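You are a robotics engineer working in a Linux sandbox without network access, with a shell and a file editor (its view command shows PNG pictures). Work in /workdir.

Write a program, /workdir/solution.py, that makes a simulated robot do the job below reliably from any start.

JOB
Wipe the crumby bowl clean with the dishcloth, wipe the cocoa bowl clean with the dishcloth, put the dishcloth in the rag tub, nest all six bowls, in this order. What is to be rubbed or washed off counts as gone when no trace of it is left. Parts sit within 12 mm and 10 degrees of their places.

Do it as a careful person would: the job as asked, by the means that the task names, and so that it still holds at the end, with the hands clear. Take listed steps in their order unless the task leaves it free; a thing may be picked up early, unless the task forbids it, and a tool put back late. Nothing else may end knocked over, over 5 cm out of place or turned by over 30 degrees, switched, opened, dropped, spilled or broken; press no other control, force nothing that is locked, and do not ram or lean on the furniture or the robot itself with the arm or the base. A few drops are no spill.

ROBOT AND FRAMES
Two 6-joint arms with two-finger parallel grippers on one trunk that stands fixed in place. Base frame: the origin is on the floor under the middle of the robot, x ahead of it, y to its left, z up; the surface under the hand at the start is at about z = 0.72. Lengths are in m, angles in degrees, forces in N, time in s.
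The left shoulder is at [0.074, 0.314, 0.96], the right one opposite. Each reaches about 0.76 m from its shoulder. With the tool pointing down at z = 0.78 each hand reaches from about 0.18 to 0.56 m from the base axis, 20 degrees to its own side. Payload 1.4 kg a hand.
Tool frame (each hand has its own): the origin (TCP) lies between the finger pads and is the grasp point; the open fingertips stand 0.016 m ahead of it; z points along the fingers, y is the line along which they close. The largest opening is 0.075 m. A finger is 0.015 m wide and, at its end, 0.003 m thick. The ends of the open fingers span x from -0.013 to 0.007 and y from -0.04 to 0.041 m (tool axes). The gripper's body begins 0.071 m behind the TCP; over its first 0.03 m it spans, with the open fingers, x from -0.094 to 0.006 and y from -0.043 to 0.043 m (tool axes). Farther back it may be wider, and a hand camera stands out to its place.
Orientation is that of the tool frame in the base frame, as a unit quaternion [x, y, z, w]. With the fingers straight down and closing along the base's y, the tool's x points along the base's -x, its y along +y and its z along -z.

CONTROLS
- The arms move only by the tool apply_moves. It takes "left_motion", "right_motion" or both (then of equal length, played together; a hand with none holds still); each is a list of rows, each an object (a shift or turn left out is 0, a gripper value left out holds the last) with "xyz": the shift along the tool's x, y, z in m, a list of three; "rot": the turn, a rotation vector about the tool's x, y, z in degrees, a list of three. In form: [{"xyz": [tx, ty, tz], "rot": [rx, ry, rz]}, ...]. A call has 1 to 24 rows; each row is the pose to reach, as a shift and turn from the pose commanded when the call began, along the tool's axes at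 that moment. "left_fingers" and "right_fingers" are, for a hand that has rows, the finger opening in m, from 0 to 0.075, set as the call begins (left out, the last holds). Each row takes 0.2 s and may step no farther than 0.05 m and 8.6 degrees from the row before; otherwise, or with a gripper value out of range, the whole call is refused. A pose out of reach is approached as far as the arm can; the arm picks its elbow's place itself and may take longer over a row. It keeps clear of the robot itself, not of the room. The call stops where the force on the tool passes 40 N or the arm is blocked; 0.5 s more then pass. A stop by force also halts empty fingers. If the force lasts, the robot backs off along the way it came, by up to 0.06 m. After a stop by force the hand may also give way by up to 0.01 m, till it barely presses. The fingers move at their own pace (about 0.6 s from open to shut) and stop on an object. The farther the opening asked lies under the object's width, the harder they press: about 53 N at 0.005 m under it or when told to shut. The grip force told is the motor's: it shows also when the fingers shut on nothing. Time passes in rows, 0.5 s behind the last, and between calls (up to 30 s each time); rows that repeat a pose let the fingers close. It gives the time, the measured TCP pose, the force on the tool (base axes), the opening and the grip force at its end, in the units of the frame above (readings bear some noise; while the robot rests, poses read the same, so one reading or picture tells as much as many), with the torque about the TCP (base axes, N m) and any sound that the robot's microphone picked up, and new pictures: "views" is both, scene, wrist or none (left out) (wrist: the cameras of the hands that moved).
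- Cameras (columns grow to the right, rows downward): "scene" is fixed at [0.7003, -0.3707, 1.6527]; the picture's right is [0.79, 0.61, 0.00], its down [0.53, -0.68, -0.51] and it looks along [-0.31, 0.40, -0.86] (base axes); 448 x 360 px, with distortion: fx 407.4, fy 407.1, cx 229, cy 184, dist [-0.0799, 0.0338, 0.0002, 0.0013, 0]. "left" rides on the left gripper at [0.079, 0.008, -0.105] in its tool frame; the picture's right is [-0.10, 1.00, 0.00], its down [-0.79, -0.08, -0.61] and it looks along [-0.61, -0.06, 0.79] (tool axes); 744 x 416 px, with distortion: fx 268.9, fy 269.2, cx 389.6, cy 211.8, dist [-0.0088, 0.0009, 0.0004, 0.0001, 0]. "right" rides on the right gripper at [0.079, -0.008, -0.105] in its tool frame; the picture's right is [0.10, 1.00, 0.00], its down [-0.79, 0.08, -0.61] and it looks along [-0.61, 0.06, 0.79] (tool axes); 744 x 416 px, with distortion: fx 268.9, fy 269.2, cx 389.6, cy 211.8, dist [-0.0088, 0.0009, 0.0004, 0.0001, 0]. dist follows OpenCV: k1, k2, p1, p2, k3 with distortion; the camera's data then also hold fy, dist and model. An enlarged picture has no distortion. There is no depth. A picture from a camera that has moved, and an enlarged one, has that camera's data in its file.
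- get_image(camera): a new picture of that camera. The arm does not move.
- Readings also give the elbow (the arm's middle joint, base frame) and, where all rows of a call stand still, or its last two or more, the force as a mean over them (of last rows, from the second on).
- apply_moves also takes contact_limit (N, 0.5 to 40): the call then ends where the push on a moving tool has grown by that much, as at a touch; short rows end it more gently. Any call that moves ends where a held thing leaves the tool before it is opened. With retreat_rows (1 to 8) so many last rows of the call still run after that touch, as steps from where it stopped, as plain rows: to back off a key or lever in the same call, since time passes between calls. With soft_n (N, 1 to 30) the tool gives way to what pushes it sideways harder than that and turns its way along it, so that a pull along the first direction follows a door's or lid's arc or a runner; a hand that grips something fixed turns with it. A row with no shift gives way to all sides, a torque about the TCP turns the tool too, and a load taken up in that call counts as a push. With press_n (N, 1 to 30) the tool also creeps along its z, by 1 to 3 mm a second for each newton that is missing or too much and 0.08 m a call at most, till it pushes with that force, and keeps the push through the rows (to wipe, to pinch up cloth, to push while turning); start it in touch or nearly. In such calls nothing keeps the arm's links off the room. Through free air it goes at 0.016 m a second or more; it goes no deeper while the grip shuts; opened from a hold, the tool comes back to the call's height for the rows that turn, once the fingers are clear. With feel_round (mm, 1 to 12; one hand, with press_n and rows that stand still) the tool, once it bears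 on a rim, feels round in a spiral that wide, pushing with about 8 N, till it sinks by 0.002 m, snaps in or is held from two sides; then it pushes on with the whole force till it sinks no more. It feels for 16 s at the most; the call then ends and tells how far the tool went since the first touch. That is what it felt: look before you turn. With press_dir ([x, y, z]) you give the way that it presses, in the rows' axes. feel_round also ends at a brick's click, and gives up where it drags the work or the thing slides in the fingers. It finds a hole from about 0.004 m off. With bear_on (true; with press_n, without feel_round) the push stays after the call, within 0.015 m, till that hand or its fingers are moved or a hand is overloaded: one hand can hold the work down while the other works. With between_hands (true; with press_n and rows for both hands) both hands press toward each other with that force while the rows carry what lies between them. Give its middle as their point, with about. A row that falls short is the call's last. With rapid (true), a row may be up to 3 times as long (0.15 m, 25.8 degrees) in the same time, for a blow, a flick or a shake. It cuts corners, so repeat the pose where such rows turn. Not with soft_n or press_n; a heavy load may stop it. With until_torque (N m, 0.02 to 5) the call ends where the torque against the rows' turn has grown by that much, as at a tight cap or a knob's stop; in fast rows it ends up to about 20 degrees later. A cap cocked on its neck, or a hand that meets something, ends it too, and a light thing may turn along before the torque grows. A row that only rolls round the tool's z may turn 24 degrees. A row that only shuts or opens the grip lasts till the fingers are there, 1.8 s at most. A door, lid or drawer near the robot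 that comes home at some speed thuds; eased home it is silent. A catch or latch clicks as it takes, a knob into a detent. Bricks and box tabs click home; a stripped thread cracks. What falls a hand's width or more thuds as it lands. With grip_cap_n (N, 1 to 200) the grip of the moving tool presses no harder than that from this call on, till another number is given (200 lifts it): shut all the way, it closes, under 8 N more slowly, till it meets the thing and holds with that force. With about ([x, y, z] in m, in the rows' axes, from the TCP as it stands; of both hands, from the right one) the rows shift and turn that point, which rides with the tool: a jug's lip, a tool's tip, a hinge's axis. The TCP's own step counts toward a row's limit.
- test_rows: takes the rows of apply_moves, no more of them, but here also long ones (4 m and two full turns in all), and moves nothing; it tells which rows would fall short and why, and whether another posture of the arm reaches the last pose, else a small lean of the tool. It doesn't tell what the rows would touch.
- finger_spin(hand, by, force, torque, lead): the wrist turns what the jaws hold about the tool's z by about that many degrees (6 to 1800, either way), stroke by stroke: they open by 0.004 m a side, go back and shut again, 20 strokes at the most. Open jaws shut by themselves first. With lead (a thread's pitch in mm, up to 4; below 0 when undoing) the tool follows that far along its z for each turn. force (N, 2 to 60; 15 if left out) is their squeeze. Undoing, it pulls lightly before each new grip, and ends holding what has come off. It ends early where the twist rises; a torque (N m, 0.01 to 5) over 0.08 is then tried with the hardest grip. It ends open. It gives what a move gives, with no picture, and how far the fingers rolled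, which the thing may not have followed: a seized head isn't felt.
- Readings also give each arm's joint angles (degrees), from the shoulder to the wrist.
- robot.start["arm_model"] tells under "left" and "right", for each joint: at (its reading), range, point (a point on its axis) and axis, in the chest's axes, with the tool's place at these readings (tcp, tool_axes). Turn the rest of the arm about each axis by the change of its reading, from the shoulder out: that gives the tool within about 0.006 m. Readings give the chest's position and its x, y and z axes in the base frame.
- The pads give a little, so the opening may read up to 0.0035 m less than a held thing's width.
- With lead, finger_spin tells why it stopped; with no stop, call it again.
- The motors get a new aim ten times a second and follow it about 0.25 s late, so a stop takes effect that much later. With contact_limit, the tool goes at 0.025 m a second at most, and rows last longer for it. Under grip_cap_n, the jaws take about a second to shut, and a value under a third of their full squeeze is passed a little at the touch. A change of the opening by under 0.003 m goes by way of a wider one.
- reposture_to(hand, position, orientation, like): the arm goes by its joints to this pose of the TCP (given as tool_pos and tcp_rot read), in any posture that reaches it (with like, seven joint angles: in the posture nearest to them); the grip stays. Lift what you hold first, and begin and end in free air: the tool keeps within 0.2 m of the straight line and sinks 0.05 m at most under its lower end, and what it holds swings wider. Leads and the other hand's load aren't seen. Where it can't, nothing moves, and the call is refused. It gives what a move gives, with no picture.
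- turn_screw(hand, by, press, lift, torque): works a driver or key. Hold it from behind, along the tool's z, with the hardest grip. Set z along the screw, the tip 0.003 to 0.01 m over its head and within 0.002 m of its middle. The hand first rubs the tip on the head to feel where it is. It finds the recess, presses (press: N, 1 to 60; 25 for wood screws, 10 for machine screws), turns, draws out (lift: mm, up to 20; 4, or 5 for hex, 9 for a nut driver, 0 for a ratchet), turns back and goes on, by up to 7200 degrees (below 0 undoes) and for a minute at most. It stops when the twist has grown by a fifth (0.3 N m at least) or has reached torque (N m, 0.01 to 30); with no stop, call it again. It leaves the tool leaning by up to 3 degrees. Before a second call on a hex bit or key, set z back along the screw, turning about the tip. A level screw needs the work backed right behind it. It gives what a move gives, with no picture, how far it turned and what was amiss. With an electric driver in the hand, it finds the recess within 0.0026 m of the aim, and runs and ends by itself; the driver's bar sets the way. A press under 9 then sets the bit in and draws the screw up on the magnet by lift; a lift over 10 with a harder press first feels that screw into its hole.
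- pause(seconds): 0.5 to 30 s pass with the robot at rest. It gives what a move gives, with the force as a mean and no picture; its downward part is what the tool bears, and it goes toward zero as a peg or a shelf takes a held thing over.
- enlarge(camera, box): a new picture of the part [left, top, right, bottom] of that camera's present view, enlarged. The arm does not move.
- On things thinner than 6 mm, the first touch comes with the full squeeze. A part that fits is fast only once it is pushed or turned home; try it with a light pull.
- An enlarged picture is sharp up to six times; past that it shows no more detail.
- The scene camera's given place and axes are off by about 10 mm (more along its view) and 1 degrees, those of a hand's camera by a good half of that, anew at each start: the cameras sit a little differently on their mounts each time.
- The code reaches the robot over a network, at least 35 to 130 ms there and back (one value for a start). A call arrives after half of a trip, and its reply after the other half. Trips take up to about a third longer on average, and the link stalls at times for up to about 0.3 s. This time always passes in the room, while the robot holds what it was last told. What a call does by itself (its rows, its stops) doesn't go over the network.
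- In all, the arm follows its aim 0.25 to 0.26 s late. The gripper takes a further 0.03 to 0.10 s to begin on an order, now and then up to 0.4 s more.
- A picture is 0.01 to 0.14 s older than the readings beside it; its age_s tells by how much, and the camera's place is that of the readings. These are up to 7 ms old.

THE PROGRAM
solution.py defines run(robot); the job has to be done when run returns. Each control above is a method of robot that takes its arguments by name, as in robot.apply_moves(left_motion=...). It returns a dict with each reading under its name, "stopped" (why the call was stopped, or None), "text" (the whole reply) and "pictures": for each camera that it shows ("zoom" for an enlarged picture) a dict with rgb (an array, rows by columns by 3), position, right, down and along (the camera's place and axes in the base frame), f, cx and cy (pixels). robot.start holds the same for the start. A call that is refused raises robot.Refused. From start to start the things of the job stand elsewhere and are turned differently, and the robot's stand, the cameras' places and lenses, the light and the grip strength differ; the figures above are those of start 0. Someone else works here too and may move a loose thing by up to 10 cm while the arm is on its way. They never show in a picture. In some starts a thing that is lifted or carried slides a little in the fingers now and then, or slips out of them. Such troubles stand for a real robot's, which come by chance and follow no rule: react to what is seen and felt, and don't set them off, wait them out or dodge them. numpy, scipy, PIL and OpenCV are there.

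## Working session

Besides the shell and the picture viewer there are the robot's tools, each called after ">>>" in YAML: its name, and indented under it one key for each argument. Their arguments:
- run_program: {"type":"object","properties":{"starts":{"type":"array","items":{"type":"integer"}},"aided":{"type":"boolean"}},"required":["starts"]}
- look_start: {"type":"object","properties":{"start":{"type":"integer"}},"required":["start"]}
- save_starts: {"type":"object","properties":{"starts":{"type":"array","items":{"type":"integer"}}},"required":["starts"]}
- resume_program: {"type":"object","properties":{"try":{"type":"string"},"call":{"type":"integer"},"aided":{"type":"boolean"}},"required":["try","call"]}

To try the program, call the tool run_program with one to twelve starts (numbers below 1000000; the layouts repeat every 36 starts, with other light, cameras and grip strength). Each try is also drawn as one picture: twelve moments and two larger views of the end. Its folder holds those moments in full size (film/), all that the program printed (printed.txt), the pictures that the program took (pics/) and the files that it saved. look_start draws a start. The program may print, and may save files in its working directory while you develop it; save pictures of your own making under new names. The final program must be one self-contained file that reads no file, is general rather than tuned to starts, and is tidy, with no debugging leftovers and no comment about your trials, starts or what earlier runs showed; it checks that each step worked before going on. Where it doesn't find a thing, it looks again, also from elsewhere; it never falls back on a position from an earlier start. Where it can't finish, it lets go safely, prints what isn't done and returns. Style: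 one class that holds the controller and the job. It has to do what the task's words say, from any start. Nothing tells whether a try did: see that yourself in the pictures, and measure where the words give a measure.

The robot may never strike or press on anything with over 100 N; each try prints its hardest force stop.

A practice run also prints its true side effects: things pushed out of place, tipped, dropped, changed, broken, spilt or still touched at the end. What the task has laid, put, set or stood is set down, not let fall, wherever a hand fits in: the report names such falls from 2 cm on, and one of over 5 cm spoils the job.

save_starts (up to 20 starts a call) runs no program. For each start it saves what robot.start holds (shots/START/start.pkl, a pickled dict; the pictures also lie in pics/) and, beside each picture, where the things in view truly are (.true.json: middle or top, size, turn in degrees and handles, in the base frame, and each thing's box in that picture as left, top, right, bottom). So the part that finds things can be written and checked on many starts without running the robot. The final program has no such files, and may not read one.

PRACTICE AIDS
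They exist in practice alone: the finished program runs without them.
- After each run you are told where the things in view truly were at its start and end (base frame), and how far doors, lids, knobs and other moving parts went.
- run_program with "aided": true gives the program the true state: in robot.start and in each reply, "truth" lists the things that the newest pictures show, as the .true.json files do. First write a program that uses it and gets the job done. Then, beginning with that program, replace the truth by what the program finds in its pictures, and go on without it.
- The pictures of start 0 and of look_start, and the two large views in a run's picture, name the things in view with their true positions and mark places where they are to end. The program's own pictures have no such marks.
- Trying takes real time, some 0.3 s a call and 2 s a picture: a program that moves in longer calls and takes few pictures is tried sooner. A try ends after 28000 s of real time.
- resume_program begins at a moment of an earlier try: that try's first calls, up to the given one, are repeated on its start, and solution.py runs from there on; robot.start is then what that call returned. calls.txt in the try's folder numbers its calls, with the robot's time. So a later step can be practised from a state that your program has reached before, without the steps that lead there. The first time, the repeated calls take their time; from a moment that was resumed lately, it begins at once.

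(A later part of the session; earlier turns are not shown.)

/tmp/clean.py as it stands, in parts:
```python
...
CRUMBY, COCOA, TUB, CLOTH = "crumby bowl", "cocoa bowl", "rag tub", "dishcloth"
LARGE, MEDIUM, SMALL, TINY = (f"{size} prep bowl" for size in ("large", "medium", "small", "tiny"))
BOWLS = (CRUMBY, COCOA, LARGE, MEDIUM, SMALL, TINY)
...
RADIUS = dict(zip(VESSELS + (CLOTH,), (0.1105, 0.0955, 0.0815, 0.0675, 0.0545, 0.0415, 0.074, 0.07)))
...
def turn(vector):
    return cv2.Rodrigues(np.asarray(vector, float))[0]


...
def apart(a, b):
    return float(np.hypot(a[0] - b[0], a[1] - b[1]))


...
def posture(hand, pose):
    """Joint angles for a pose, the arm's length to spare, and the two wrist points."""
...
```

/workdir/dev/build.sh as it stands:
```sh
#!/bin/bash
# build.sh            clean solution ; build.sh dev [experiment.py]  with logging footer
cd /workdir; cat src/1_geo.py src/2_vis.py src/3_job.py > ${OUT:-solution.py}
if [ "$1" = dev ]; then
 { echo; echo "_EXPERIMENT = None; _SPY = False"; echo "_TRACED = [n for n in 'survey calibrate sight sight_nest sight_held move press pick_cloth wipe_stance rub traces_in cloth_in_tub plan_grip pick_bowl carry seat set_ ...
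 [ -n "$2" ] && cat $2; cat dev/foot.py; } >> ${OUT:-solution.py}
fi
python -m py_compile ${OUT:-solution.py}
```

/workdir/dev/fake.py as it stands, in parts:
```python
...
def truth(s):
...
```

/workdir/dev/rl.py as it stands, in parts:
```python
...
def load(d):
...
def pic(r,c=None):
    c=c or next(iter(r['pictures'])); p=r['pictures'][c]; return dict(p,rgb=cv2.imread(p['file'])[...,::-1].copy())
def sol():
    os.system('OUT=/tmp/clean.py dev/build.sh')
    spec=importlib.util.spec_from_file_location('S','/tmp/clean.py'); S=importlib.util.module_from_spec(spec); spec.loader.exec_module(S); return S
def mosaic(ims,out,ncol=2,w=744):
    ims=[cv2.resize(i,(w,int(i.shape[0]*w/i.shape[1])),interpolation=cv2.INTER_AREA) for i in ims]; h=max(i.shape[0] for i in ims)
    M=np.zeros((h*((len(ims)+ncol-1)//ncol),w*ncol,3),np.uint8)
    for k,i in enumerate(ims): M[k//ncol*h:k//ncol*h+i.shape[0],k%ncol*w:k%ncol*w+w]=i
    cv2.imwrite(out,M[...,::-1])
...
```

View /workdir/dev/a.png

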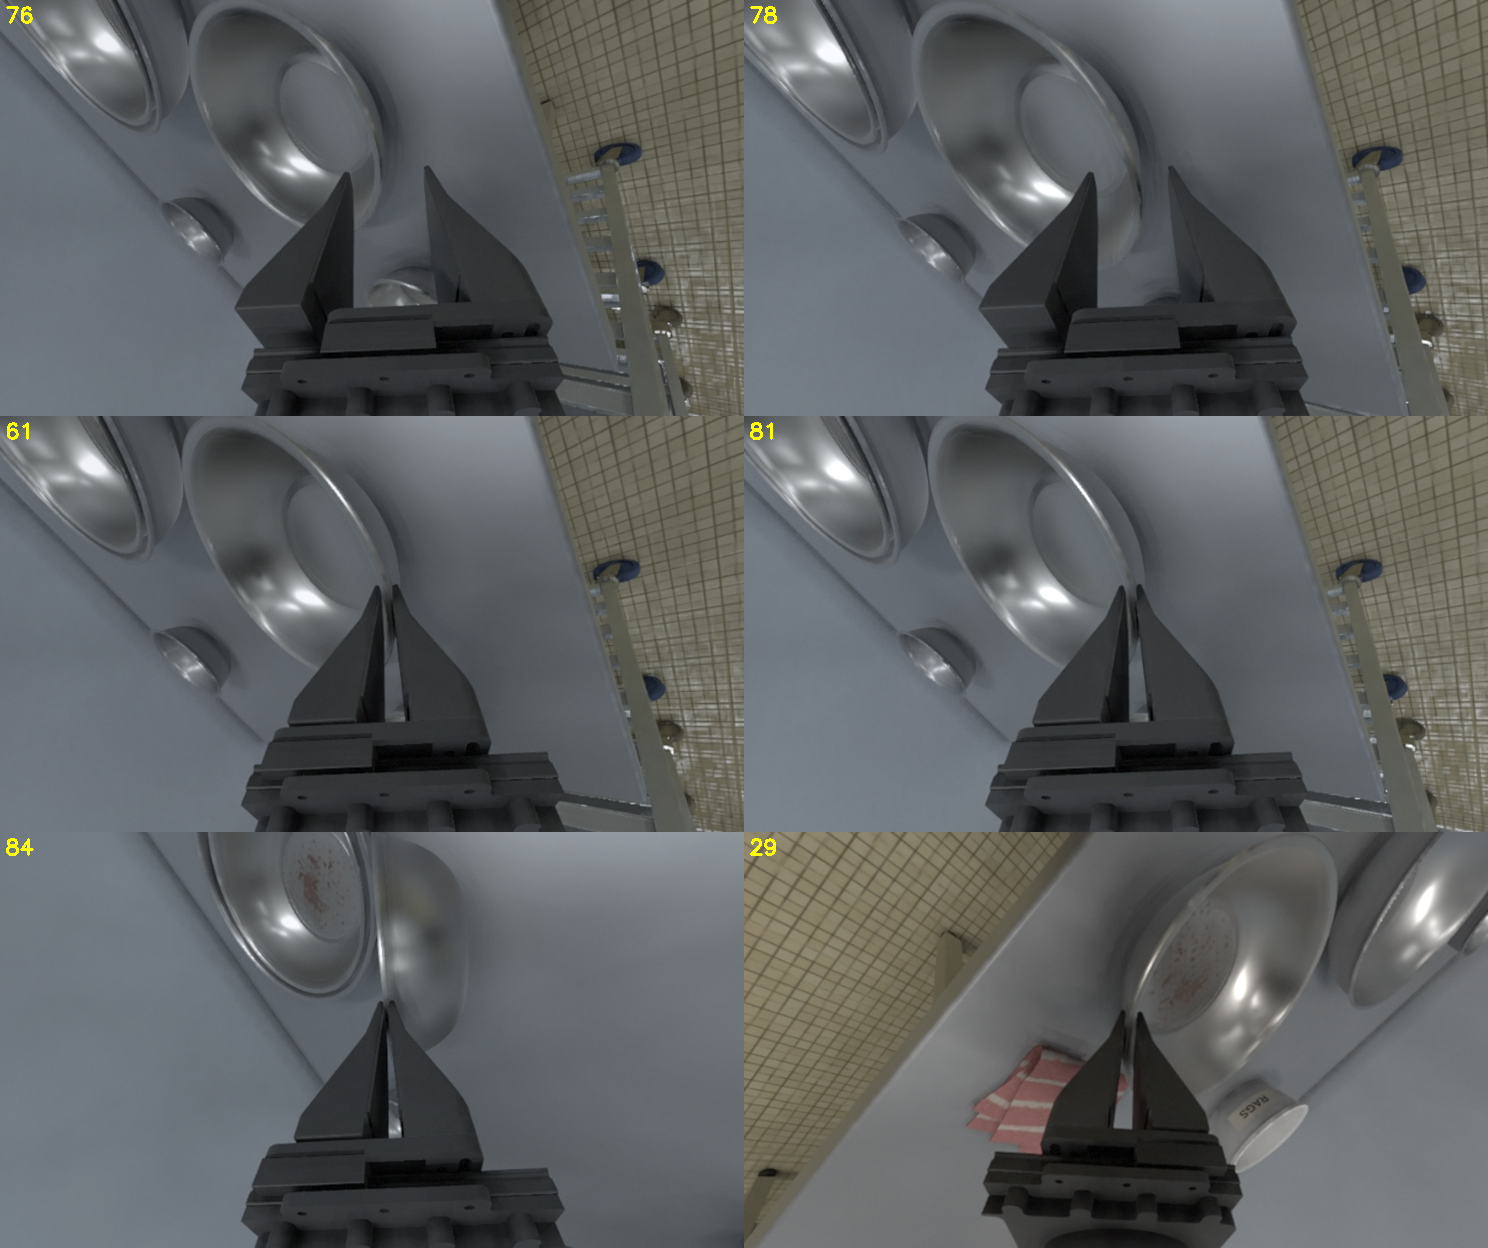

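```bash
cd /workdir; cat > /tmp/f.py <<'E'
import sys; sys.path.insert(0,'dev')
from rl import *
S=sol()
L=load('009_start2')
ims=[]
for n in (76,84,58):
    p=pic(L[n][2]); im=(255*(p['rgb']/255)**0.55).astype(np.uint8)
    ims.append(cv2.resize(im[130:340,250:560],None,fx=2.4,fy=2.4,interpolation=cv2.INTER_CUBIC))
L=load('009_start0')
p=pic(L[228][2]); im=(255*(p['rgb']/255)**0.55).astype(np.uint8)
ims.append(cv2.resize(im[130:340,250:560],None,fx=2.4,fy=2.4,interpolation=cv2.INTER_CUBIC))
mosaic(ims,'dev/a.png',2)
E
python /tmp/f.py; ls runs/009_start2/film
```

```text
00_0s.png
01_85s.png
02_116s.png
03_174s.png
04_263s.png
05_382s.png
06_500s.png
07_583s.png
08_665s.png
09_742s.png
10_783s.png
11_821s.png
```

View /workdir/dev/a.png

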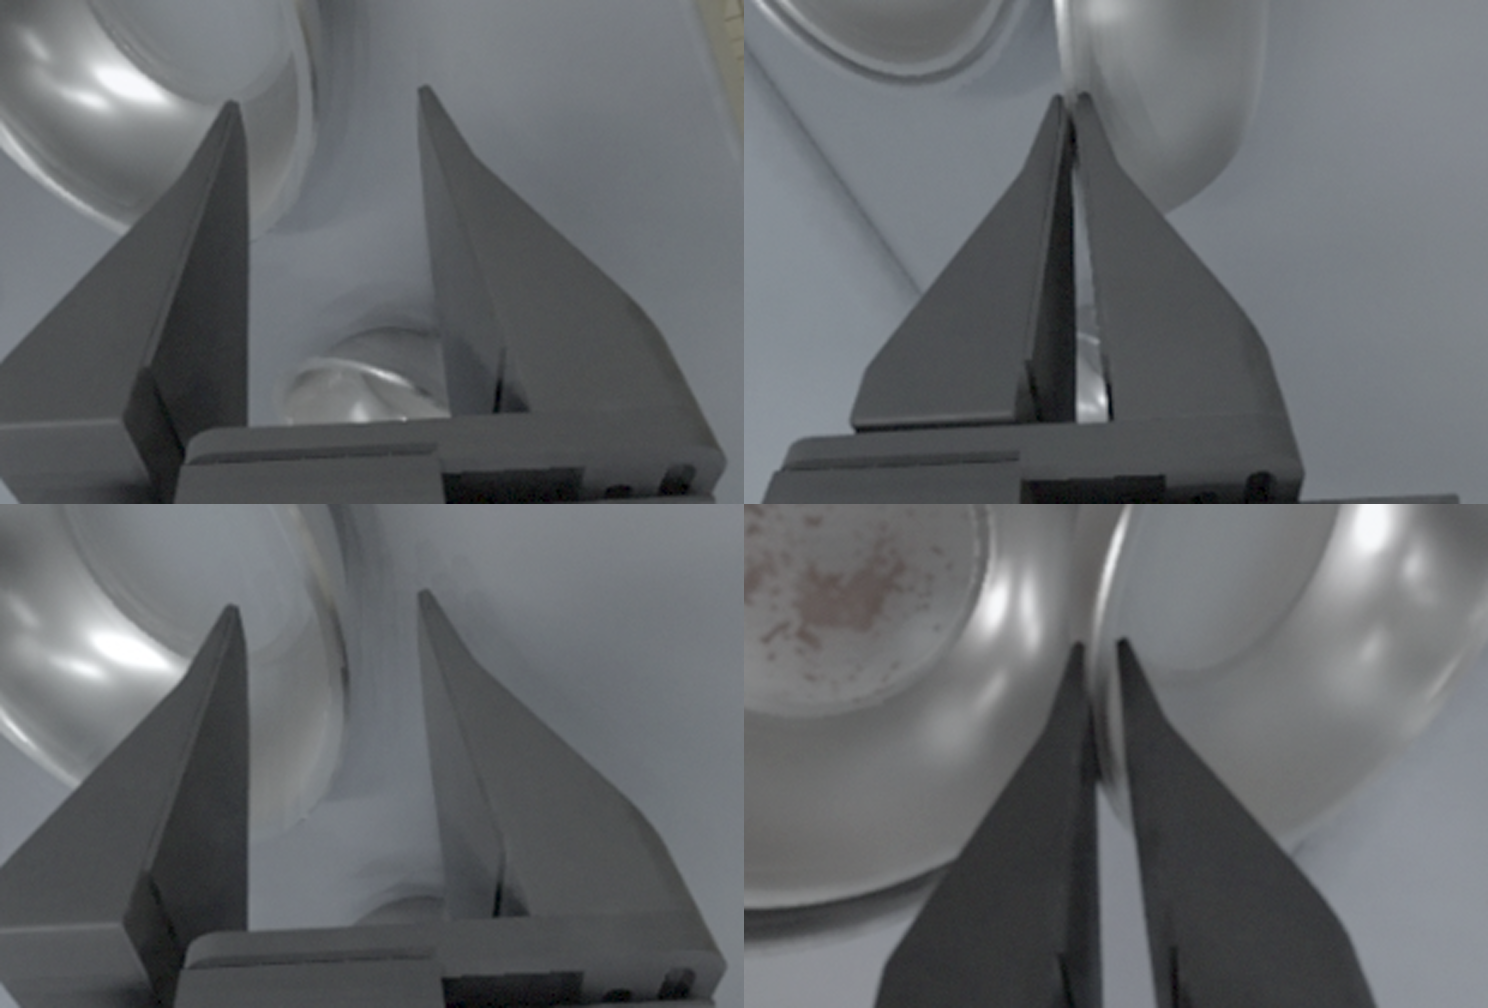

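```bash
cd /workdir; python dev/rl.py 009_start5 2 158 160 130 100; grep -v " move \|seat_pose\| let_go\|transfer\| seat \|pick_bowl\| carry " runs/009_start10/dbg.txt | cut -c1-190 | sed 's/ prep bowl//' | grep -v "plan_grip\| sight " | head -70
```

```text
5-5 t6 calibrate right -> None [78.684, -5.519, -100.462]
10-10 t23 calibrate left -> None [77.128, 2.006, -105.03]
0-19 t58 survey -> True rag[-3, -9] dis[0, -21] lar[-10, -5] coc[-5, -2] cru[-4, 2] tin[-9, 5] sma[0, -4] med[3, -6]
28-28 t78 sight_held right 0.020 -> False c[-0.0, 79.1, 46.0] flare 30.0 pitch -0.0 w0.0058
28-35 t86 set_down right -> None TRUE [0.413, 0.04] 
28-35 t86 put_aside right -> None 
45-45 t95 sight_held right 0.020 -> True c[-2.0, 75.8, 51.3] flare 34.3 pitch 0.1 w0.0057
48-48 t101 sight_held right 0.010 -> True c[-3.1, 76.6, 54.8] flare 34.4 pitch 0.2 w0.0057
48-48 t101 sight_nest -> fit[414.3, 45.2, 777.6] tilt[0.5, 2.2] s0.89 v0.34 err[1.3, 5.2, 0.1]
50-50 t103 sight_held right 0.006 -> True c[-2.4, 75.4, 52.9] flare 34.8 pitch -0.2 w0.0057
52-52 t105 sight_held right 0.006 -> True c[-2.8, 75.9, 53.1] flare 34.8 pitch 0.1 w0.0057
54-54 t107 sight_held right 0.006 -> True c[-2.6, 77.1, 56.8] flare 34.2 pitch -0.5 w0.0057
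54-60 t114 set_down right -> None TRUE [0.413, 0.04] [3, 2, -1]t0
62-62 t116 read_nest -> [3, 0] TRUE [0.413, 0.04] [3, 2, -1]t0
60-62 t116 check_nest right -> None lag [0.23, 0.8, 0.65, 0.55, 0.5, 0.5] [0.23, 0.7, 0.49, 0.59, 0.54, 0.36]
72-72 t128 sight_held left 0.020 -> True c[-1.1, -68.5, 48.5] flare 32.2 pitch -0.4 w0.007
75-75 t134 sight_held left 0.010 -> True c[-1.4, -68.4, 50.7] flare 33.2 pitch -0.2 w0.007
75-75 t134 sight_nest -> None 
77-77 t139 sight_held left 0.010 -> True c[-1.4, -67.6, 51.2] flare 33.9 pitch 0.1 w0.007
77-77 t139 sight_nest -> None 
79-79 t142 sight_held left 0.010 -> True c[-1.2, -66.3, 50.4] flare 34.7 pitch -0.3 w0.007
79-79 t142 sight_nest -> fit[409.4, 36.7, 779.1] tilt[-0.3, -0.2] s0.58 v0.28 err[-3.6, -3.3, 1.6]
81-81 t145 sight_held left 0.006 -> True c[-1.5, -66.5, 50.5] flare 34.8 pitch -0.2 w0.007
83-83 t147 sight_held left 0.006 -> True c[-1.6, -66.5, 50.2] flare 35.1 pitch 0.1 w0.007
85-85 t148 sight_held left 0.006 -> True c[-1.3, -64.3, 43.0] flare 36.7 pitch 0.7 w0.007
85-91 t155 set_down left -> None TRUE [0.413, 0.04] [6, 4, -1]t0 [8, 5, -1]t0
93-93 t158 read_nest -> [2, 3] [4, 5] TRUE [0.413, 0.04] [6, 4, -1]t0 [8, 5, -1]t0
91-93 t158 check_nest left -> None lag [0.17, 0.89, 0.43, 0.46, 0.45, 0.4] [0.24, 0.67, 0.41, 0.59, 0.54, 0.37]
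103-103 t171 sight_held left 0.020 -> True c[-3.8, 58.4, 31.5] flare 25.8 pitch -0.9 w0.0066
106-106 t177 sight_held left 0.010 -> True c[-4.8, 57.7, 32.7] flare 26.5 pitch -0.8 w0.0069
106-106 t177 sight_nest -> fit[421.7, 42.2, 778.6] tilt[-1.5, -1.8] s0.81 v0.43 err[8.7, 2.2, 1.1]
108-108 t180 sight_held left 0.006 -> True c[-5.1, 57.8, 33.9] flare 26.7 pitch -0.6 w0.0069
110-110 t182 sight_held left 0.006 -> True c[-4.4, 59.1, 38.5] flare 27.6 pitch 0.3 w0.0068
112-112 t183 sight_held left 0.006 -> False c[-4.4, 59.1, 38.5] flare 27.6 pitch 0.3 w0.0068
112-118 t190 set_down left -> None TRUE [0.413, 0.04] [6, 4, -1]t0 [3, 2, -1]t0 [2, 3, -1]t0
120-120 t193 read_nest -> [4, 4] [2, 1] [1, 3] TRUE [0.413, 0.04] [6, 4, -1]t0 [3, 2, -1]t0 [2, 3, -1]t0
118-120 t193 check_nest left -> None lag [0.17, 0.95, 0.5, 0.37, 0.35, 0.42] [0.24, 0.67, 0.41, 0.59, 0.54, 0.37]
131-131 t208 sight_held left 0.020 -> True c[-3.1, 48.0, 19.6] flare 19.1 pitch -3.3 w0.0062
134-134 t215 sight_held left 0.010 -> True c[-3.3, 48.2, 21.2] flare 19.1 pitch -3.0 w0.0062
134-134 t215 sight_nest -> fit[415.6, 42.5, 779.3] tilt[-1.5, 0.0] s0.86 v0.51 err[2.6, 2.5, 1.8]
136-136 t218 sight_held left 0.006 -> True c[-3.8, 48.7, 21.7] flare 18.9 pitch -2.7 w0.0062
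138-138 t220 sight_held left 0.006 -> True c[-3.4, 47.6, 20.4] flare 19.4 pitch -2.9 w0.0062
140-140 t221 sight_held left 0.006 -> True c[-3.7, 48.4, 22.0] flare 18.9 pitch -2.6 w0.0062
140-147 t229 set_down left -> None TRUE [0.413, 0.04] [5, 3, -1]t0 [2, 1, -1]t0 [-2, -3, -1]t0 [-2, -1, -1]t0
149-149 t231 read_nest -> [4, 3] [-1, 1] [-5, -3] [-4, 0] TRUE [0.413, 0.04] [5, 3, -1]t0 [2, 1, -1]t0 [-2, -3, -1]t0 [-2, -1, -1]t0
147-149 t231 check_nest left -> None lag [0.17, 0.95, 0.35, 0.37, 0.38, 0.39] [0.24, 0.67, 0.41, 0.59, 0.54, 0.37]
159-159 t243 sight_held left 0.020 -> True c[-4.5, -37.7, 18.8] flare 17.9 pitch -3.8 w0.0069
162-162 t249 sight_held left 0.010 -> True c[-4.4, -38.4, 18.6] flare 20.8 pitch -3.3 w0.0069
162-162 t249 sight_nest -> fit[417.1, 42.0, 779.8] tilt[1.2, -1.2] s0.80 v0.54 err[4.1, 2.0, 2.3]
164-164 t252 sight_held left 0.006 -> True c[-5.5, -39.1, 20.6] flare 20.8 pitch -2.9 w0.0069
166-166 t254 sight_held left 0.006 -> True c[-6.0, -39.8, 21.3] flare 20.3 pitch -0.9 w0.0069
168-168 t256 sight_held left 0.006 -> True c[-6.0, -39.9, 22.7] flare 19.9 pitch -2.4 w0.0069
168-175 t263 set_down left -> None TRUE [0.413, 0.04] [5, 3, -1]t0 [2, 1, -1]t0 [-2, -3, -1]t0 [-5, -12, 1]t3 [-3, -7, 1]t3
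177-177 t265 read_nest -> [2, 2] [-3, -1] [-8, -4] [-9, -10] [-7, -5] TRUE [0.413, 0.04] [5, 3, -1]t0 [2, 1, -1]t0 [-2, -3, -1]t0 [-5, -12, 1]t3 [-3, -7, 1]t3
175-177 t265 check_nest left -> None lag [0.17, 0.9, 0.4, 0.41, 0.38, 0.38] [0.24, 0.67, 0.41, 0.59, 0.54, 0.37]
cpu 75
```

View /workdir/dev/a.png

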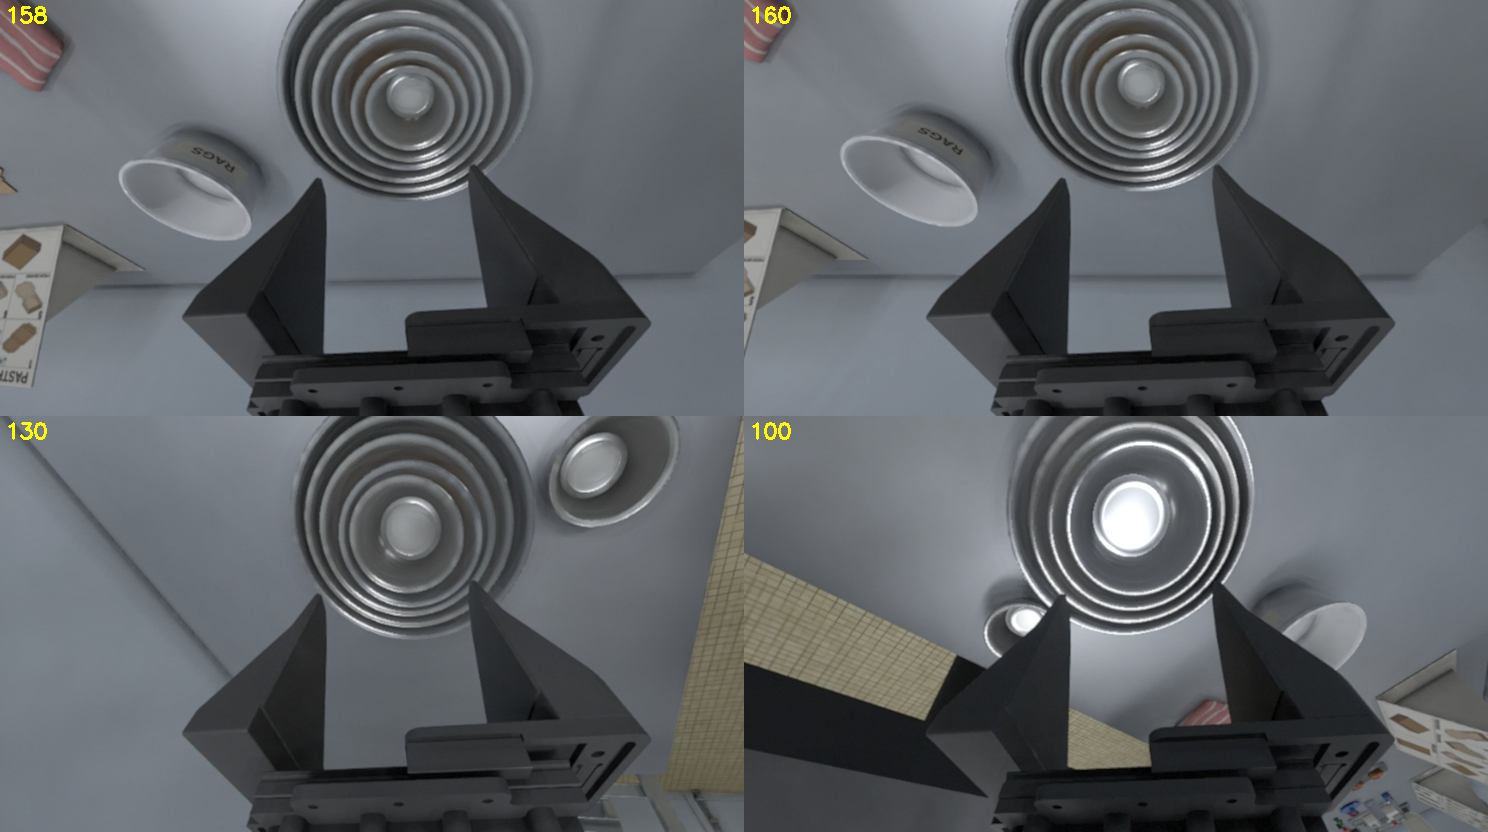

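```bash
cd /workdir; cat > /tmp/f.py <<'E'
import sys; sys.path.insert(0,'dev')
from rl import *
import fake
S=sol()
from scipy.spatial.transform import Rotation as R
print({k[:6]:np.round(v,3).tolist() for k,v in fake.truth(23).items()})
L=load('009_start2')
for n in range(29,49):
    nm,k,r=L[n]
    if nm!='apply_moves': continue
    p=(np.array(r['right_tool_pos']),R.from_quat(r['right_tcp_rot']).as_matrix())
    a=S.posture('right',p)
    print(n,len(k['right_motion']),np.round(p[0],4),np.round(np.degrees(a.angles),1),round(a.spare*1000),r['right_force'],np.round(p[1]@np.array(k['right_motion'][-1]['xyz'])*1000,1))
# min gaps among layouts
g=[]
for s in range(36):
    T=fake.truth(s); V=[v for v in S.VESSELS if v in T]
    g.append(min(S.apart(T[a],T[b])-S.RADIUS[a]-S.RADIUS[b] for a in V for b in V if a<b))
print(np.round(np.array(g)*1000))
E
python /tmp/f.py; cat dev/fake.py
```

```text
{'dishcl': [0.265, -0.298, 0.0], 'crumby': [0.413, 0.09, 0.0], 'cocoa ': [0.282, -0.11, 0.0], 'large ': [0.255, 0.286, 0.0], 'medium': [0.535, 0.41, 0.0], 'small ': [0.265, 0.464, 0.0], 'tiny p': [0.221, 0.111, 0.0]}
30 15 [ 0.486  -0.0674  0.8493] [ 20.1  32.  102.7  14.5  11.   68.5] 148 [-5.1, -2.3, -0.7] [136.6 236.7  66.8]
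31 5 [5.605e-01 5.000e-04 8.574e-01] [24.3 51.2 67.2 30.   9.  72.3] 55 [-8.3, -4.5, -1.8] [72.4 68.5  5.1]
33 4 [ 0.4985 -0.048   0.8347] [22.1 36.4 99.6 11.5  9.6 69.7] 138 [3.9, 1.8, -2.3] [-54.6 -49.6  -7.5]
35 4 [ 0.515  -0.0507  0.825 ] [21.  38.9 99.8  5.6 10.3 68.9] 139 [-3.7, -0.7, -1.4] [ 13.9  -3.9 -19.1]
37 4 [ 0.5172 -0.0501  0.8007] [ 21.   42.2 100.8   0.6  10.   68.9] 142 [4.0, 1.2, -1.8] [ -1.7  -0.7 -27.4]
39 2 [ 0.517  -0.0505  0.792 ] [ 21.   43.2 101.8  -2.   10.   68.7] 145 [1.2, 0.3, 1.9] [ -4.3  -4.2 -17.7]
40 3 [ 0.5166 -0.0506  0.7919] [ 20.9  43.2 102.   -2.1  10.2  68.8] 145 [0.1, 0.7, 0.0] [-5.7 -3.6 -1. ]
41 3 [ 0.5141 -0.053   0.7895] [ 20.8  43.2 102.2  -1.5  10.1  68.8] 146 [0.0, 0.7, 0.9] [ 0.9 -0.1 -0. ]
42 2 [ 0.5142 -0.0523  0.7887] [ 20.9  43.3 102.1  -1.6  10.1  68.9] 146 [-0.7, -0.2, 1.9] [-0.4  0.8 -5.2]
43 2 [ 0.5139 -0.0534  0.788 ] [ 20.6  43.4 102.4  -1.9  10.6  69.1] 147 [-3.3, 0.4, 2.7] [-0.9 -0.8 -1.7]
44 2 [ 0.5136 -0.0518  0.7882] [ 20.9  43.4 102.2  -1.7  10.4  69.2] 146 [-2.2, -0.6, 2.1] [2.6 1.4 1. ]
45 2 [ 0.5139 -0.0531  0.7879] [ 20.7  43.4 102.3  -1.8  10.5  69.2] 146 [-2.1, -0.9, 2.5] [-1.4 -2.7 -2. ]
46 2 [ 0.5172 -0.051   0.7912] [ 20.7  43.5 101.8  -2.1  10.8  69.1] 145 [-1.7, 0.0, 1.6] [0. 0. 0.]
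48 8 [ 0.4978 -0.0637  0.8394] [ 19.9  33.4 105.9   4.7  11.6  68.4] 158 [-2.7, -0.9, -2.2] [-11.7  -9.8  68.7]
[20. 45. 35. 24. 29. 17. 46. 26. 22. 41. 42. 23. 23. 41. 33. 21. 32. 31.
 40. 23. 52. 32. 29. 33. 37. 33. 33. 24. 38. 53. 39. 51. 33. 42. 33. 35.]
"""kinematic fake robot + mocked vision, for testing planners on all layouts"""
import sys, os, pickle, json, time, importlib.util, numpy as np
from types import SimpleNamespace as NS
os.system('OUT=/tmp/clean.py dev/build.sh')
spec=importlib.util.spec_from_file_location('S','/tmp/clean.py'); S=importlib.util.module_from_spec(spec); spec.loader.exec_module(S)
from scipy.spatial.transform import Rotation
def truth(s):
    T={}
    for c in ('scene','left','right'):
        for t in json.load(open(f'shots/{s}/pics/000_{c}.true.json'))['things']:
            if 'top' in t and 'tub' in t['name']: T[S.TUB]=S.level(t['top'])
            if 'bowl' in t['name']:
                T[min(S.BOWLS,key=lambda n:abs(2*S.RADIUS[n]-t['size'][0]))]=S.level(t['centre'])
            if 'cloth' in t['name']: T[S.CLOTH]=S.level(t['centre'])
    return T
class Refused(Exception): pass
class Fake:
    Refused=Refused
    def __init__(s,n):
        s.start=pickle.load(open(f'shots/{n}/start.pkl','rb')); s.T=truth(n); s.r=dict(s.start); s.t=0; s.calls=0; s.pics=0; s.ev=[]
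        s.cmd={h:(np.array(s.r[h+'_tool_pos']),Rotation.from_quat(s.r[h+'_tcp_rot']).as_matrix()) for h in S.SHOULDER}
        s.q={h:S.posture(h,s.cmd[h]).angles for h in s.cmd}; s.job=None; s.gap=1; s.free=99; s.ct=0
    def apply_moves(s,**k):
        s.calls+=1; h='left' if 'left_motion' in k else 'right'; rows=k[h+'_motion']; p,R=s.cmd[h]; assert 1<=len(rows)<=24,len(rows)
        dt=0.2*len(rows)+0.5; s.t+=dt; s.ct+=dt*(S.CLOTH in s.job.holding.values())
        last=(p,R)
        for r in rows:
            pose=(p+R@r['xyz'],R@S.turn(np.radians(r['rot'])))
            assert np.linalg.norm(pose[0]-last[0])<=0.05 and np.degrees(np.linalg.norm(S.turn_vector(last[1].T@pose[1])))<=8.6,('row',)
            last=pose; f=S.freedom(h,pose)
            if f<s.free: s.free=f; s.free_at=s.where()
            q=S.posture(h,pose).angles; s.q[h]=np.clip(s.q[h],q-S.JOINT_LAG,q+S.JOINT_LAG)
            w=s.where()
            if s.job.place and w.split('>')[-2:][0] in ('travel','park','carry'):
                g=s.job.clearance(h,pose,s.r[h+'_gripper_width'],ignore=s.job.nest if 'carry' in w else ())
                if g<s.gap: s.gap=g; s.gap_at=w
        s.cmd[h]=last; m=S.pose_of(h,s.q[h])
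        if 'press_n' in k: m=(np.r_[m[0][:2],0.741],m[1]); s.cmd[h]=S.shifted(m,-0.011*S.UP); s.q[h]=S.posture(h,m).angles
        if 'set_down' in s.where() and s.job.holding[h] in S.BOWLS:
            z=(m[0]+m[1]@s.job.in_hand[0])[2]; m=S.shifted(m,S.UP*max(0,S.rim_height(s.job.holding[h])+0.002-z))
        s.r=dict(s.r,stopped=None); s.r[h+'_tool_pos']=m[0].tolist(); s.r[h+'_tcp_rot']=Rotation.from_matrix(m[1]).as_quat().tolist()
        if h+'_fingers' in k: s.r[h+'_gripper_width']=max(0.005,k[h+'_fingers'])
        return s.r
    def where(s):
        f=sys._getframe(); out=[]
        while f:
            if f.f_code.co_filename=='/tmp/clean.py': out.append(f.f_code.co_name)
            f=f.f_back
        return '>'.join(n for n in out[::-1] if n not in ('run','send','go','<lambda>'))
class Job(S.BowlJob):
    def snapshot(s,h): s.robot.pics+=1; return None
    def calibrate(s,h,shots): s.mount[h]=np.array([0.079,0,-0.105])
    def view_of(s,h,shot): return NS(pivot=None)
    def things_in(s,v,h): return [(0.9,n,p) for n,p in s.robot.T.items()]
    def fit(s,n,p): return NS(centre=S.level(p)+S.UP*S.rim_height(n),tilt=np.zeros(2),normal=S.UP,score=.9,seen=.9)
    def sight(s,v,n,spans=None): s.note(n,s.robot.T[n]); return s.fit(n,s.robot.T[n])
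    def sight_nest(s,v): return s.fit(S.CRUMBY,s.robot.T[S.CRUMBY])
    def read_nest(s,v,names): return {n:s.nest_depth(n) for n in names}
    def sight_held(s,*a): return True
    def set_down(s,h,seat):
        n=s.holding[h]; super().set_down(h,seat); s.robot.T[n]=s.place[n]
        if S.apart(s.place[n],s.place[S.CRUMBY])>.03 or n==S.CRUMBY: s.robot.ev.append(f'{n[:4]}->{np.round(s.place[n][:2],2)}')
    def plan_grip(s,*a,**k):
        r=super().plan_grip(*a,**k); s.robot.ev.append(f'{r[0][0]}{np.degrees(r[3]):.0f}'); return r
    def wipe_stance(s,*a):
        r=super().wipe_stance(*a); s.st=r; return r
    def rub(s,h,n,st,t): s.robot.ev.append(f'w{np.degrees(st[1]):.0f}'); return super().rub(h,n,st,t)
    def tub_poses(s,h):
        r=super().tub_poses(h); s.tp=r; return r
    def traces_in(s,h,n): return []
    def cloth_in_tub(s,h):
        lo=s.tp[1]; s.robot.ev.append(f'tub{np.degrees(np.arccos(-lo[1][2,2])):.0f}/{(lo[0]+.016*lo[1][:,2])[2]-.72:.3f}'); s.place[S.CLOTH]=s.place[S.TUB]; return True
if __name__=='__main__':
    for n in map(int,sys.argv[1:] or range(36)):
        rb=Fake(n); j=Job(rb); rb.job=j; S.find_cloth=lambda v,*a:NS(centre=rb.T[S.CLOTH],whole=1,area=.01,yaw=0.1); t=time.process_time(); S.fit_rims=lambda v,r,g,*a:NS(centre=g[:3],tilt=g[3:],seen=.5,score=.8)
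        S.print=lambda m:rb.ev.append('' if m.startswith('All') else '<<'+m+'>>')
        j.run()
        print(n,f'cpu{time.process_time()-t:.0f} t{rb.t:.0f}/{rb.ct:.0f} n{rb.calls} p{rb.pics} free{rb.free:.1f}',rb.free_at[-40:] if rb.free<1 else '',f'gap{rb.gap*1000:.0f}',rb.gap_at[-40:] if rb.gap<0.002 else '',*rb.ev,flush=True)
```

```bash
cd /workdir; cat > dev/lagan.py <<'E'
import sys; sys.path.insert(0,'dev')
from rl import *
S=sol()
from scipy.spatial.transform import Rotation as R
def track(run):
    L=load(run); r0=L[0][2]
    P=lambda r,h:(np.array(r[h+'_tool_pos']),R.from_quat(r[h+'_tcp_rot']).as_matrix())
    cmd={h:P(r0,h) for h in ('left','right')}; prev=dict(cmd); out=[]
    for n,(nm,k,r) in enumerate(L):
        if nm!='apply_moves': continue
        h='left' if 'left_motion' in k else 'right'; row=k[h+'_motion'][-1]; p,Rm=cmd[h]; old=cmd[h]
        cmd[h]=(p+Rm@row['xyz'],Rm@S.turn(np.radians(row['rot']))); m=P(r,h)
        if r['stopped'] or 'press_n' in k: cmd[h]=m
        q=S.posture(h,m).angles; qc=S.posture(h,cmd[h]).angles
        out.append((n,h,np.degrees(q),np.degrees(q-S.posture(h,prev[h]).angles),np.degrees(qc-q),np.degrees(qc-S.posture(h,old).angles),r[h+'_gripper_width'],len(k[h+'_motion']),r['stopped']))
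        prev[h]=m
    return out
if __name__=='__main__':
    np.set_printoptions(precision=2,suppress=True,linewidth=200,floatmode='fixed',sign=' ')
    for o in track(sys.argv[1]):
        if int(sys.argv[2])<=o[0]<=int(sys.argv[3]): print(o[0],o[1][0],o[7],'dq',o[3],'dcmd',o[5][1:4],'lead',o[4],o[6])
E
python dev/lagan.py 009_start2 16 52; python dev/lagan.py 009_start5 17 45
```

```text
16 r 13 dq [  2.18  48.23 -53.69 -22.89  -1.05  87.49] dcmd [ 49.47 -54.92 -23.61] lead [ 0.37  0.91 -0.94 -0.32 -0.55  0.29] 0.0748
18 r 7 dq [ -6.78 -34.90  42.77  18.19   1.24 -12.47] dcmd [-36.15  44.06  18.61] lead [-0.24 -0.34  0.35  0.10  0.58 -0.30] 0.0748
20 r 7 dq [-14.14   9.45  24.53 -46.31  26.91 -45.46] dcmd [ 10.11  24.49 -46.71] lead [ 0.11  0.32  0.31 -0.30  0.16  0.17] 0.0379
22 r 3 dq [ -3.16   7.67   9.34 -18.79   0.03  -3.54] dcmd [  7.86   9.95 -19.82] lead [-0.18  0.50  0.92 -1.33  0.41 -0.04] 0.0379
24 r 3 dq [ 3.40  7.33  0.24 -8.82 -1.71  3.87] dcmd [ 7.57 -1.23 -8.39] lead [ 0.21  0.74 -0.55 -0.90 -0.60  0.23] 0.0379
26 r 1 dq [ 0.89  0.02 -0.20 -0.17 -0.39  0.86] dcmd [ 0.16 -0.54  0.36] lead [ 0.15  0.88 -0.88 -0.37 -0.47  0.23] 0.0379
27 r 2 dq [-0.02  0.04 -0.15 -0.13  0.24 -0.14] dcmd [ 0.00  0.00  0.00] lead [ 0.17  0.84 -0.74 -0.24 -0.71  0.38] 0.0069
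28 r 3 dq [-0.18 -4.71 -0.91  6.53 -1.09 -0.05] dcmd [-6.52 -1.03  6.77] lead [ 0.13 -0.98 -0.86 -0.01  0.94  0.14] 0.0066
30 r 15 dq [ 38.32  14.68 -37.02   8.46 -13.18  38.33] dcmd [ 15.97 -37.34   7.64] lead [ 0.14  0.31 -1.19 -0.83  0.69  0.65] 0.0065
31 r 5 dq [  4.23  19.26 -35.53  15.50  -1.97   3.79] dcmd [ 19.20 -35.46  15.55] lead [ 0.29  0.25 -1.12 -0.78  0.25  0.59] 0.0065
33 r 4 dq [ -2.24 -14.82  32.47 -18.50   0.58  -2.55] dcmd [-16.41  32.78 -19.58] lead [-0.16 -1.35 -0.81 -1.86  0.79  0.13] 0.0065
35 r 4 dq [-1.15  2.46  0.20 -5.93  0.67 -0.82] dcmd [ 3.52  0.69 -6.75] lead [-0.23 -0.29 -0.32 -2.68  1.17  0.04] 0.0065
37 r 4 dq [ 0.05  3.35  1.01 -4.94 -0.24 -0.04] dcmd [ 3.36  1.24 -4.40] lead [ 0.00 -0.27 -0.09 -2.14  0.65  0.17] 0.0065
39 r 2 dq [-0.03  1.01  0.99 -2.59 -0.01 -0.15] dcmd [ 1.94  1.22 -2.43] lead [-0.36  0.65  0.14 -1.97  1.18  0.13] 0.0065
40 r 3 dq [-0.04 -0.02  0.13 -0.10  0.14  0.12] dcmd [-0.57  0.34  1.92] lead [-0.46  0.11  0.35  0.04  0.99  0.20] 0.0065
41 r 3 dq [-0.14 -0.03  0.25  0.55 -0.05 -0.05] dcmd [ 0.07 -0.14 -0.01] lead [-0.30  0.20 -0.05 -0.52  0.81  0.15] 0.0065
42 r 2 dq [ 0.08  0.17 -0.09 -0.09 -0.05  0.07] dcmd [ 0.83 -0.21 -0.37] lead [-0.29  0.86 -0.17 -0.79  0.93  0.08] 0.0065
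43 r 2 dq [-0.26  0.07  0.27 -0.33  0.50  0.28] dcmd [ 0.13  0.18 -0.13] lead [-0.10  0.92 -0.26 -0.59  0.55 -0.29] 0.0065
44 r 2 dq [ 0.23  0.04 -0.23  0.27 -0.17  0.01] dcmd [ 0.09 -0.42 -0.11] lead [-0.07  0.97 -0.45 -0.97  0.01 -0.38] 0.0065
45 r 2 dq [-0.17 -0.01  0.13 -0.13  0.06  0.01] dcmd [-0.01  0.38  0.03] lead [-0.13  0.96 -0.19 -0.81 -0.04 -0.39] 0.0065
46 r 2 dq [-0.00  0.05 -0.52 -0.29  0.32 -0.11] dcmd [ 0.00  0.00  0.00] lead [-0.13  0.92  0.32 -0.52 -0.36 -0.28] 0.0156
48 r 8 dq [ -0.82 -10.08   4.12   6.75   0.81  -0.68] dcmd [-11.97   3.06   7.59] lead [-0.11 -0.97 -0.74  0.32 -0.12  0.05] 0.0155
50 r 4 dq [  6.58  10.39 -39.03  39.80  -9.44  26.84] dcmd [ 12.65 -39.74  40.39] lead [ 0.23  1.29 -1.45  0.91 -0.56  0.48] 0.075
52 r 11 dq [-26.41 -58.66  50.29  32.91  -2.26 -95.06] dcmd [-60.43  52.16  32.51] lead [ 0.15 -0.48  0.42  0.52 -0.25  0.14] 0.075
18 r 7 dq [ -7.42 -35.36  42.16  19.08   1.66 -12.32] dcmd [-36.34  43.53  19.49] lead [-0.12 -0.20  0.37  0.20  0.53 -0.49] 0.0749
20 r 10 dq [  1.20  10.02  23.97 -37.11  28.88 -62.36] dcmd [ 10.68  24.16 -37.89] lead [ 0.35  0.46  0.57 -0.58  0.66 -0.20] 0.0379
22 r 3 dq [  1.40  10.41   6.15 -18.01   1.57   2.06] dcmd [ 10.52   5.88 -18.03] lead [ 0.58  0.57  0.30 -0.60  0.42  0.81] 0.0379
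24 r 3 dq [ 4.52  7.11 -0.57 -8.20 -0.95  4.89] dcmd [ 6.82 -0.81 -8.96] lead [ 0.19  0.28  0.06 -1.37 -0.65  0.56] 0.0379
26 r 2 dq [-0.01 -0.01  0.03 -0.86  0.22  0.24] dcmd [ 0.00  0.00  0.00] lead [ 0.20  0.29  0.02 -0.52 -0.87  0.32] 0.007
27 r 3 dq [-0.02 -5.16 -1.31  6.14 -1.29  0.02] dcmd [-6.47 -2.22  6.94] lead [ 0.06 -1.02 -0.88  0.28  0.95 -0.09] 0.0069
29 r 12 dq [ 26.63  14.52 -37.76   7.11 -10.52  27.10] dcmd [ 16.15 -38.57   6.23] lead [ 0.17  0.61 -1.69 -0.59  0.90  0.61] 0.0069
30 r 5 dq [  8.10  15.08 -27.67  10.54  -3.37   7.36] dcmd [ 15.04 -28.06  10.71] lead [ 0.33  0.57 -2.08 -0.43  0.27  0.85] 0.0069
32 r 4 dq [ -8.40 -11.59  25.91 -14.58   6.31  -5.42] dcmd [-12.68  27.75 -15.22] lead [-0.09 -0.52 -0.24 -1.07  1.87 -0.17] 0.0069
34 r 5 dq [-0.19  3.21  2.62 -6.40  1.00 -0.02] dcmd [ 3.43  2.41 -7.12] lead [-0.19 -0.30 -0.45 -1.79  1.41  0.32] 0.0069
36 r 3 dq [-0.19  1.12  0.90 -2.90 -1.02 -0.77] dcmd [ 1.07  1.02 -2.67] lead [-0.19 -0.35 -0.32 -1.56  1.32  0.10] 0.0069
38 r 2 dq [-0.18  1.54  0.72 -1.61  0.53 -0.31] dcmd [ 1.83  1.12 -1.84] lead [-0.44 -0.06  0.08 -1.79  1.82  0.01] 0.0069
39 r 2 dq [-0.18 -0.00  0.42 -0.23 -0.02  0.13] dcmd [ 0.17  0.53 -0.13] lead [-0.55  0.11  0.20 -1.69  1.33  0.19] 0.0069
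40 r 2 dq [-0.08  0.11 -0.13 -0.84  1.10  0.08] dcmd [ 0.00  0.00  0.00] lead [-0.46 -0.00  0.33 -0.85  0.23  0.11] 0.0157
42 r 8 dq [ -1.76 -10.34   1.09   8.49   0.74  -1.11] dcmd [-11.20   0.10   9.74] lead [-0.22 -0.86 -0.66  0.40  0.33 -0.15] 0.0156
44 r 6 dq [ 13.10   0.22 -18.36  23.94 -21.25  48.90] dcmd [  2.05 -18.43  23.92] lead [ 0.35  0.97 -0.73  0.39 -0.56  0.67] 0.0749
```

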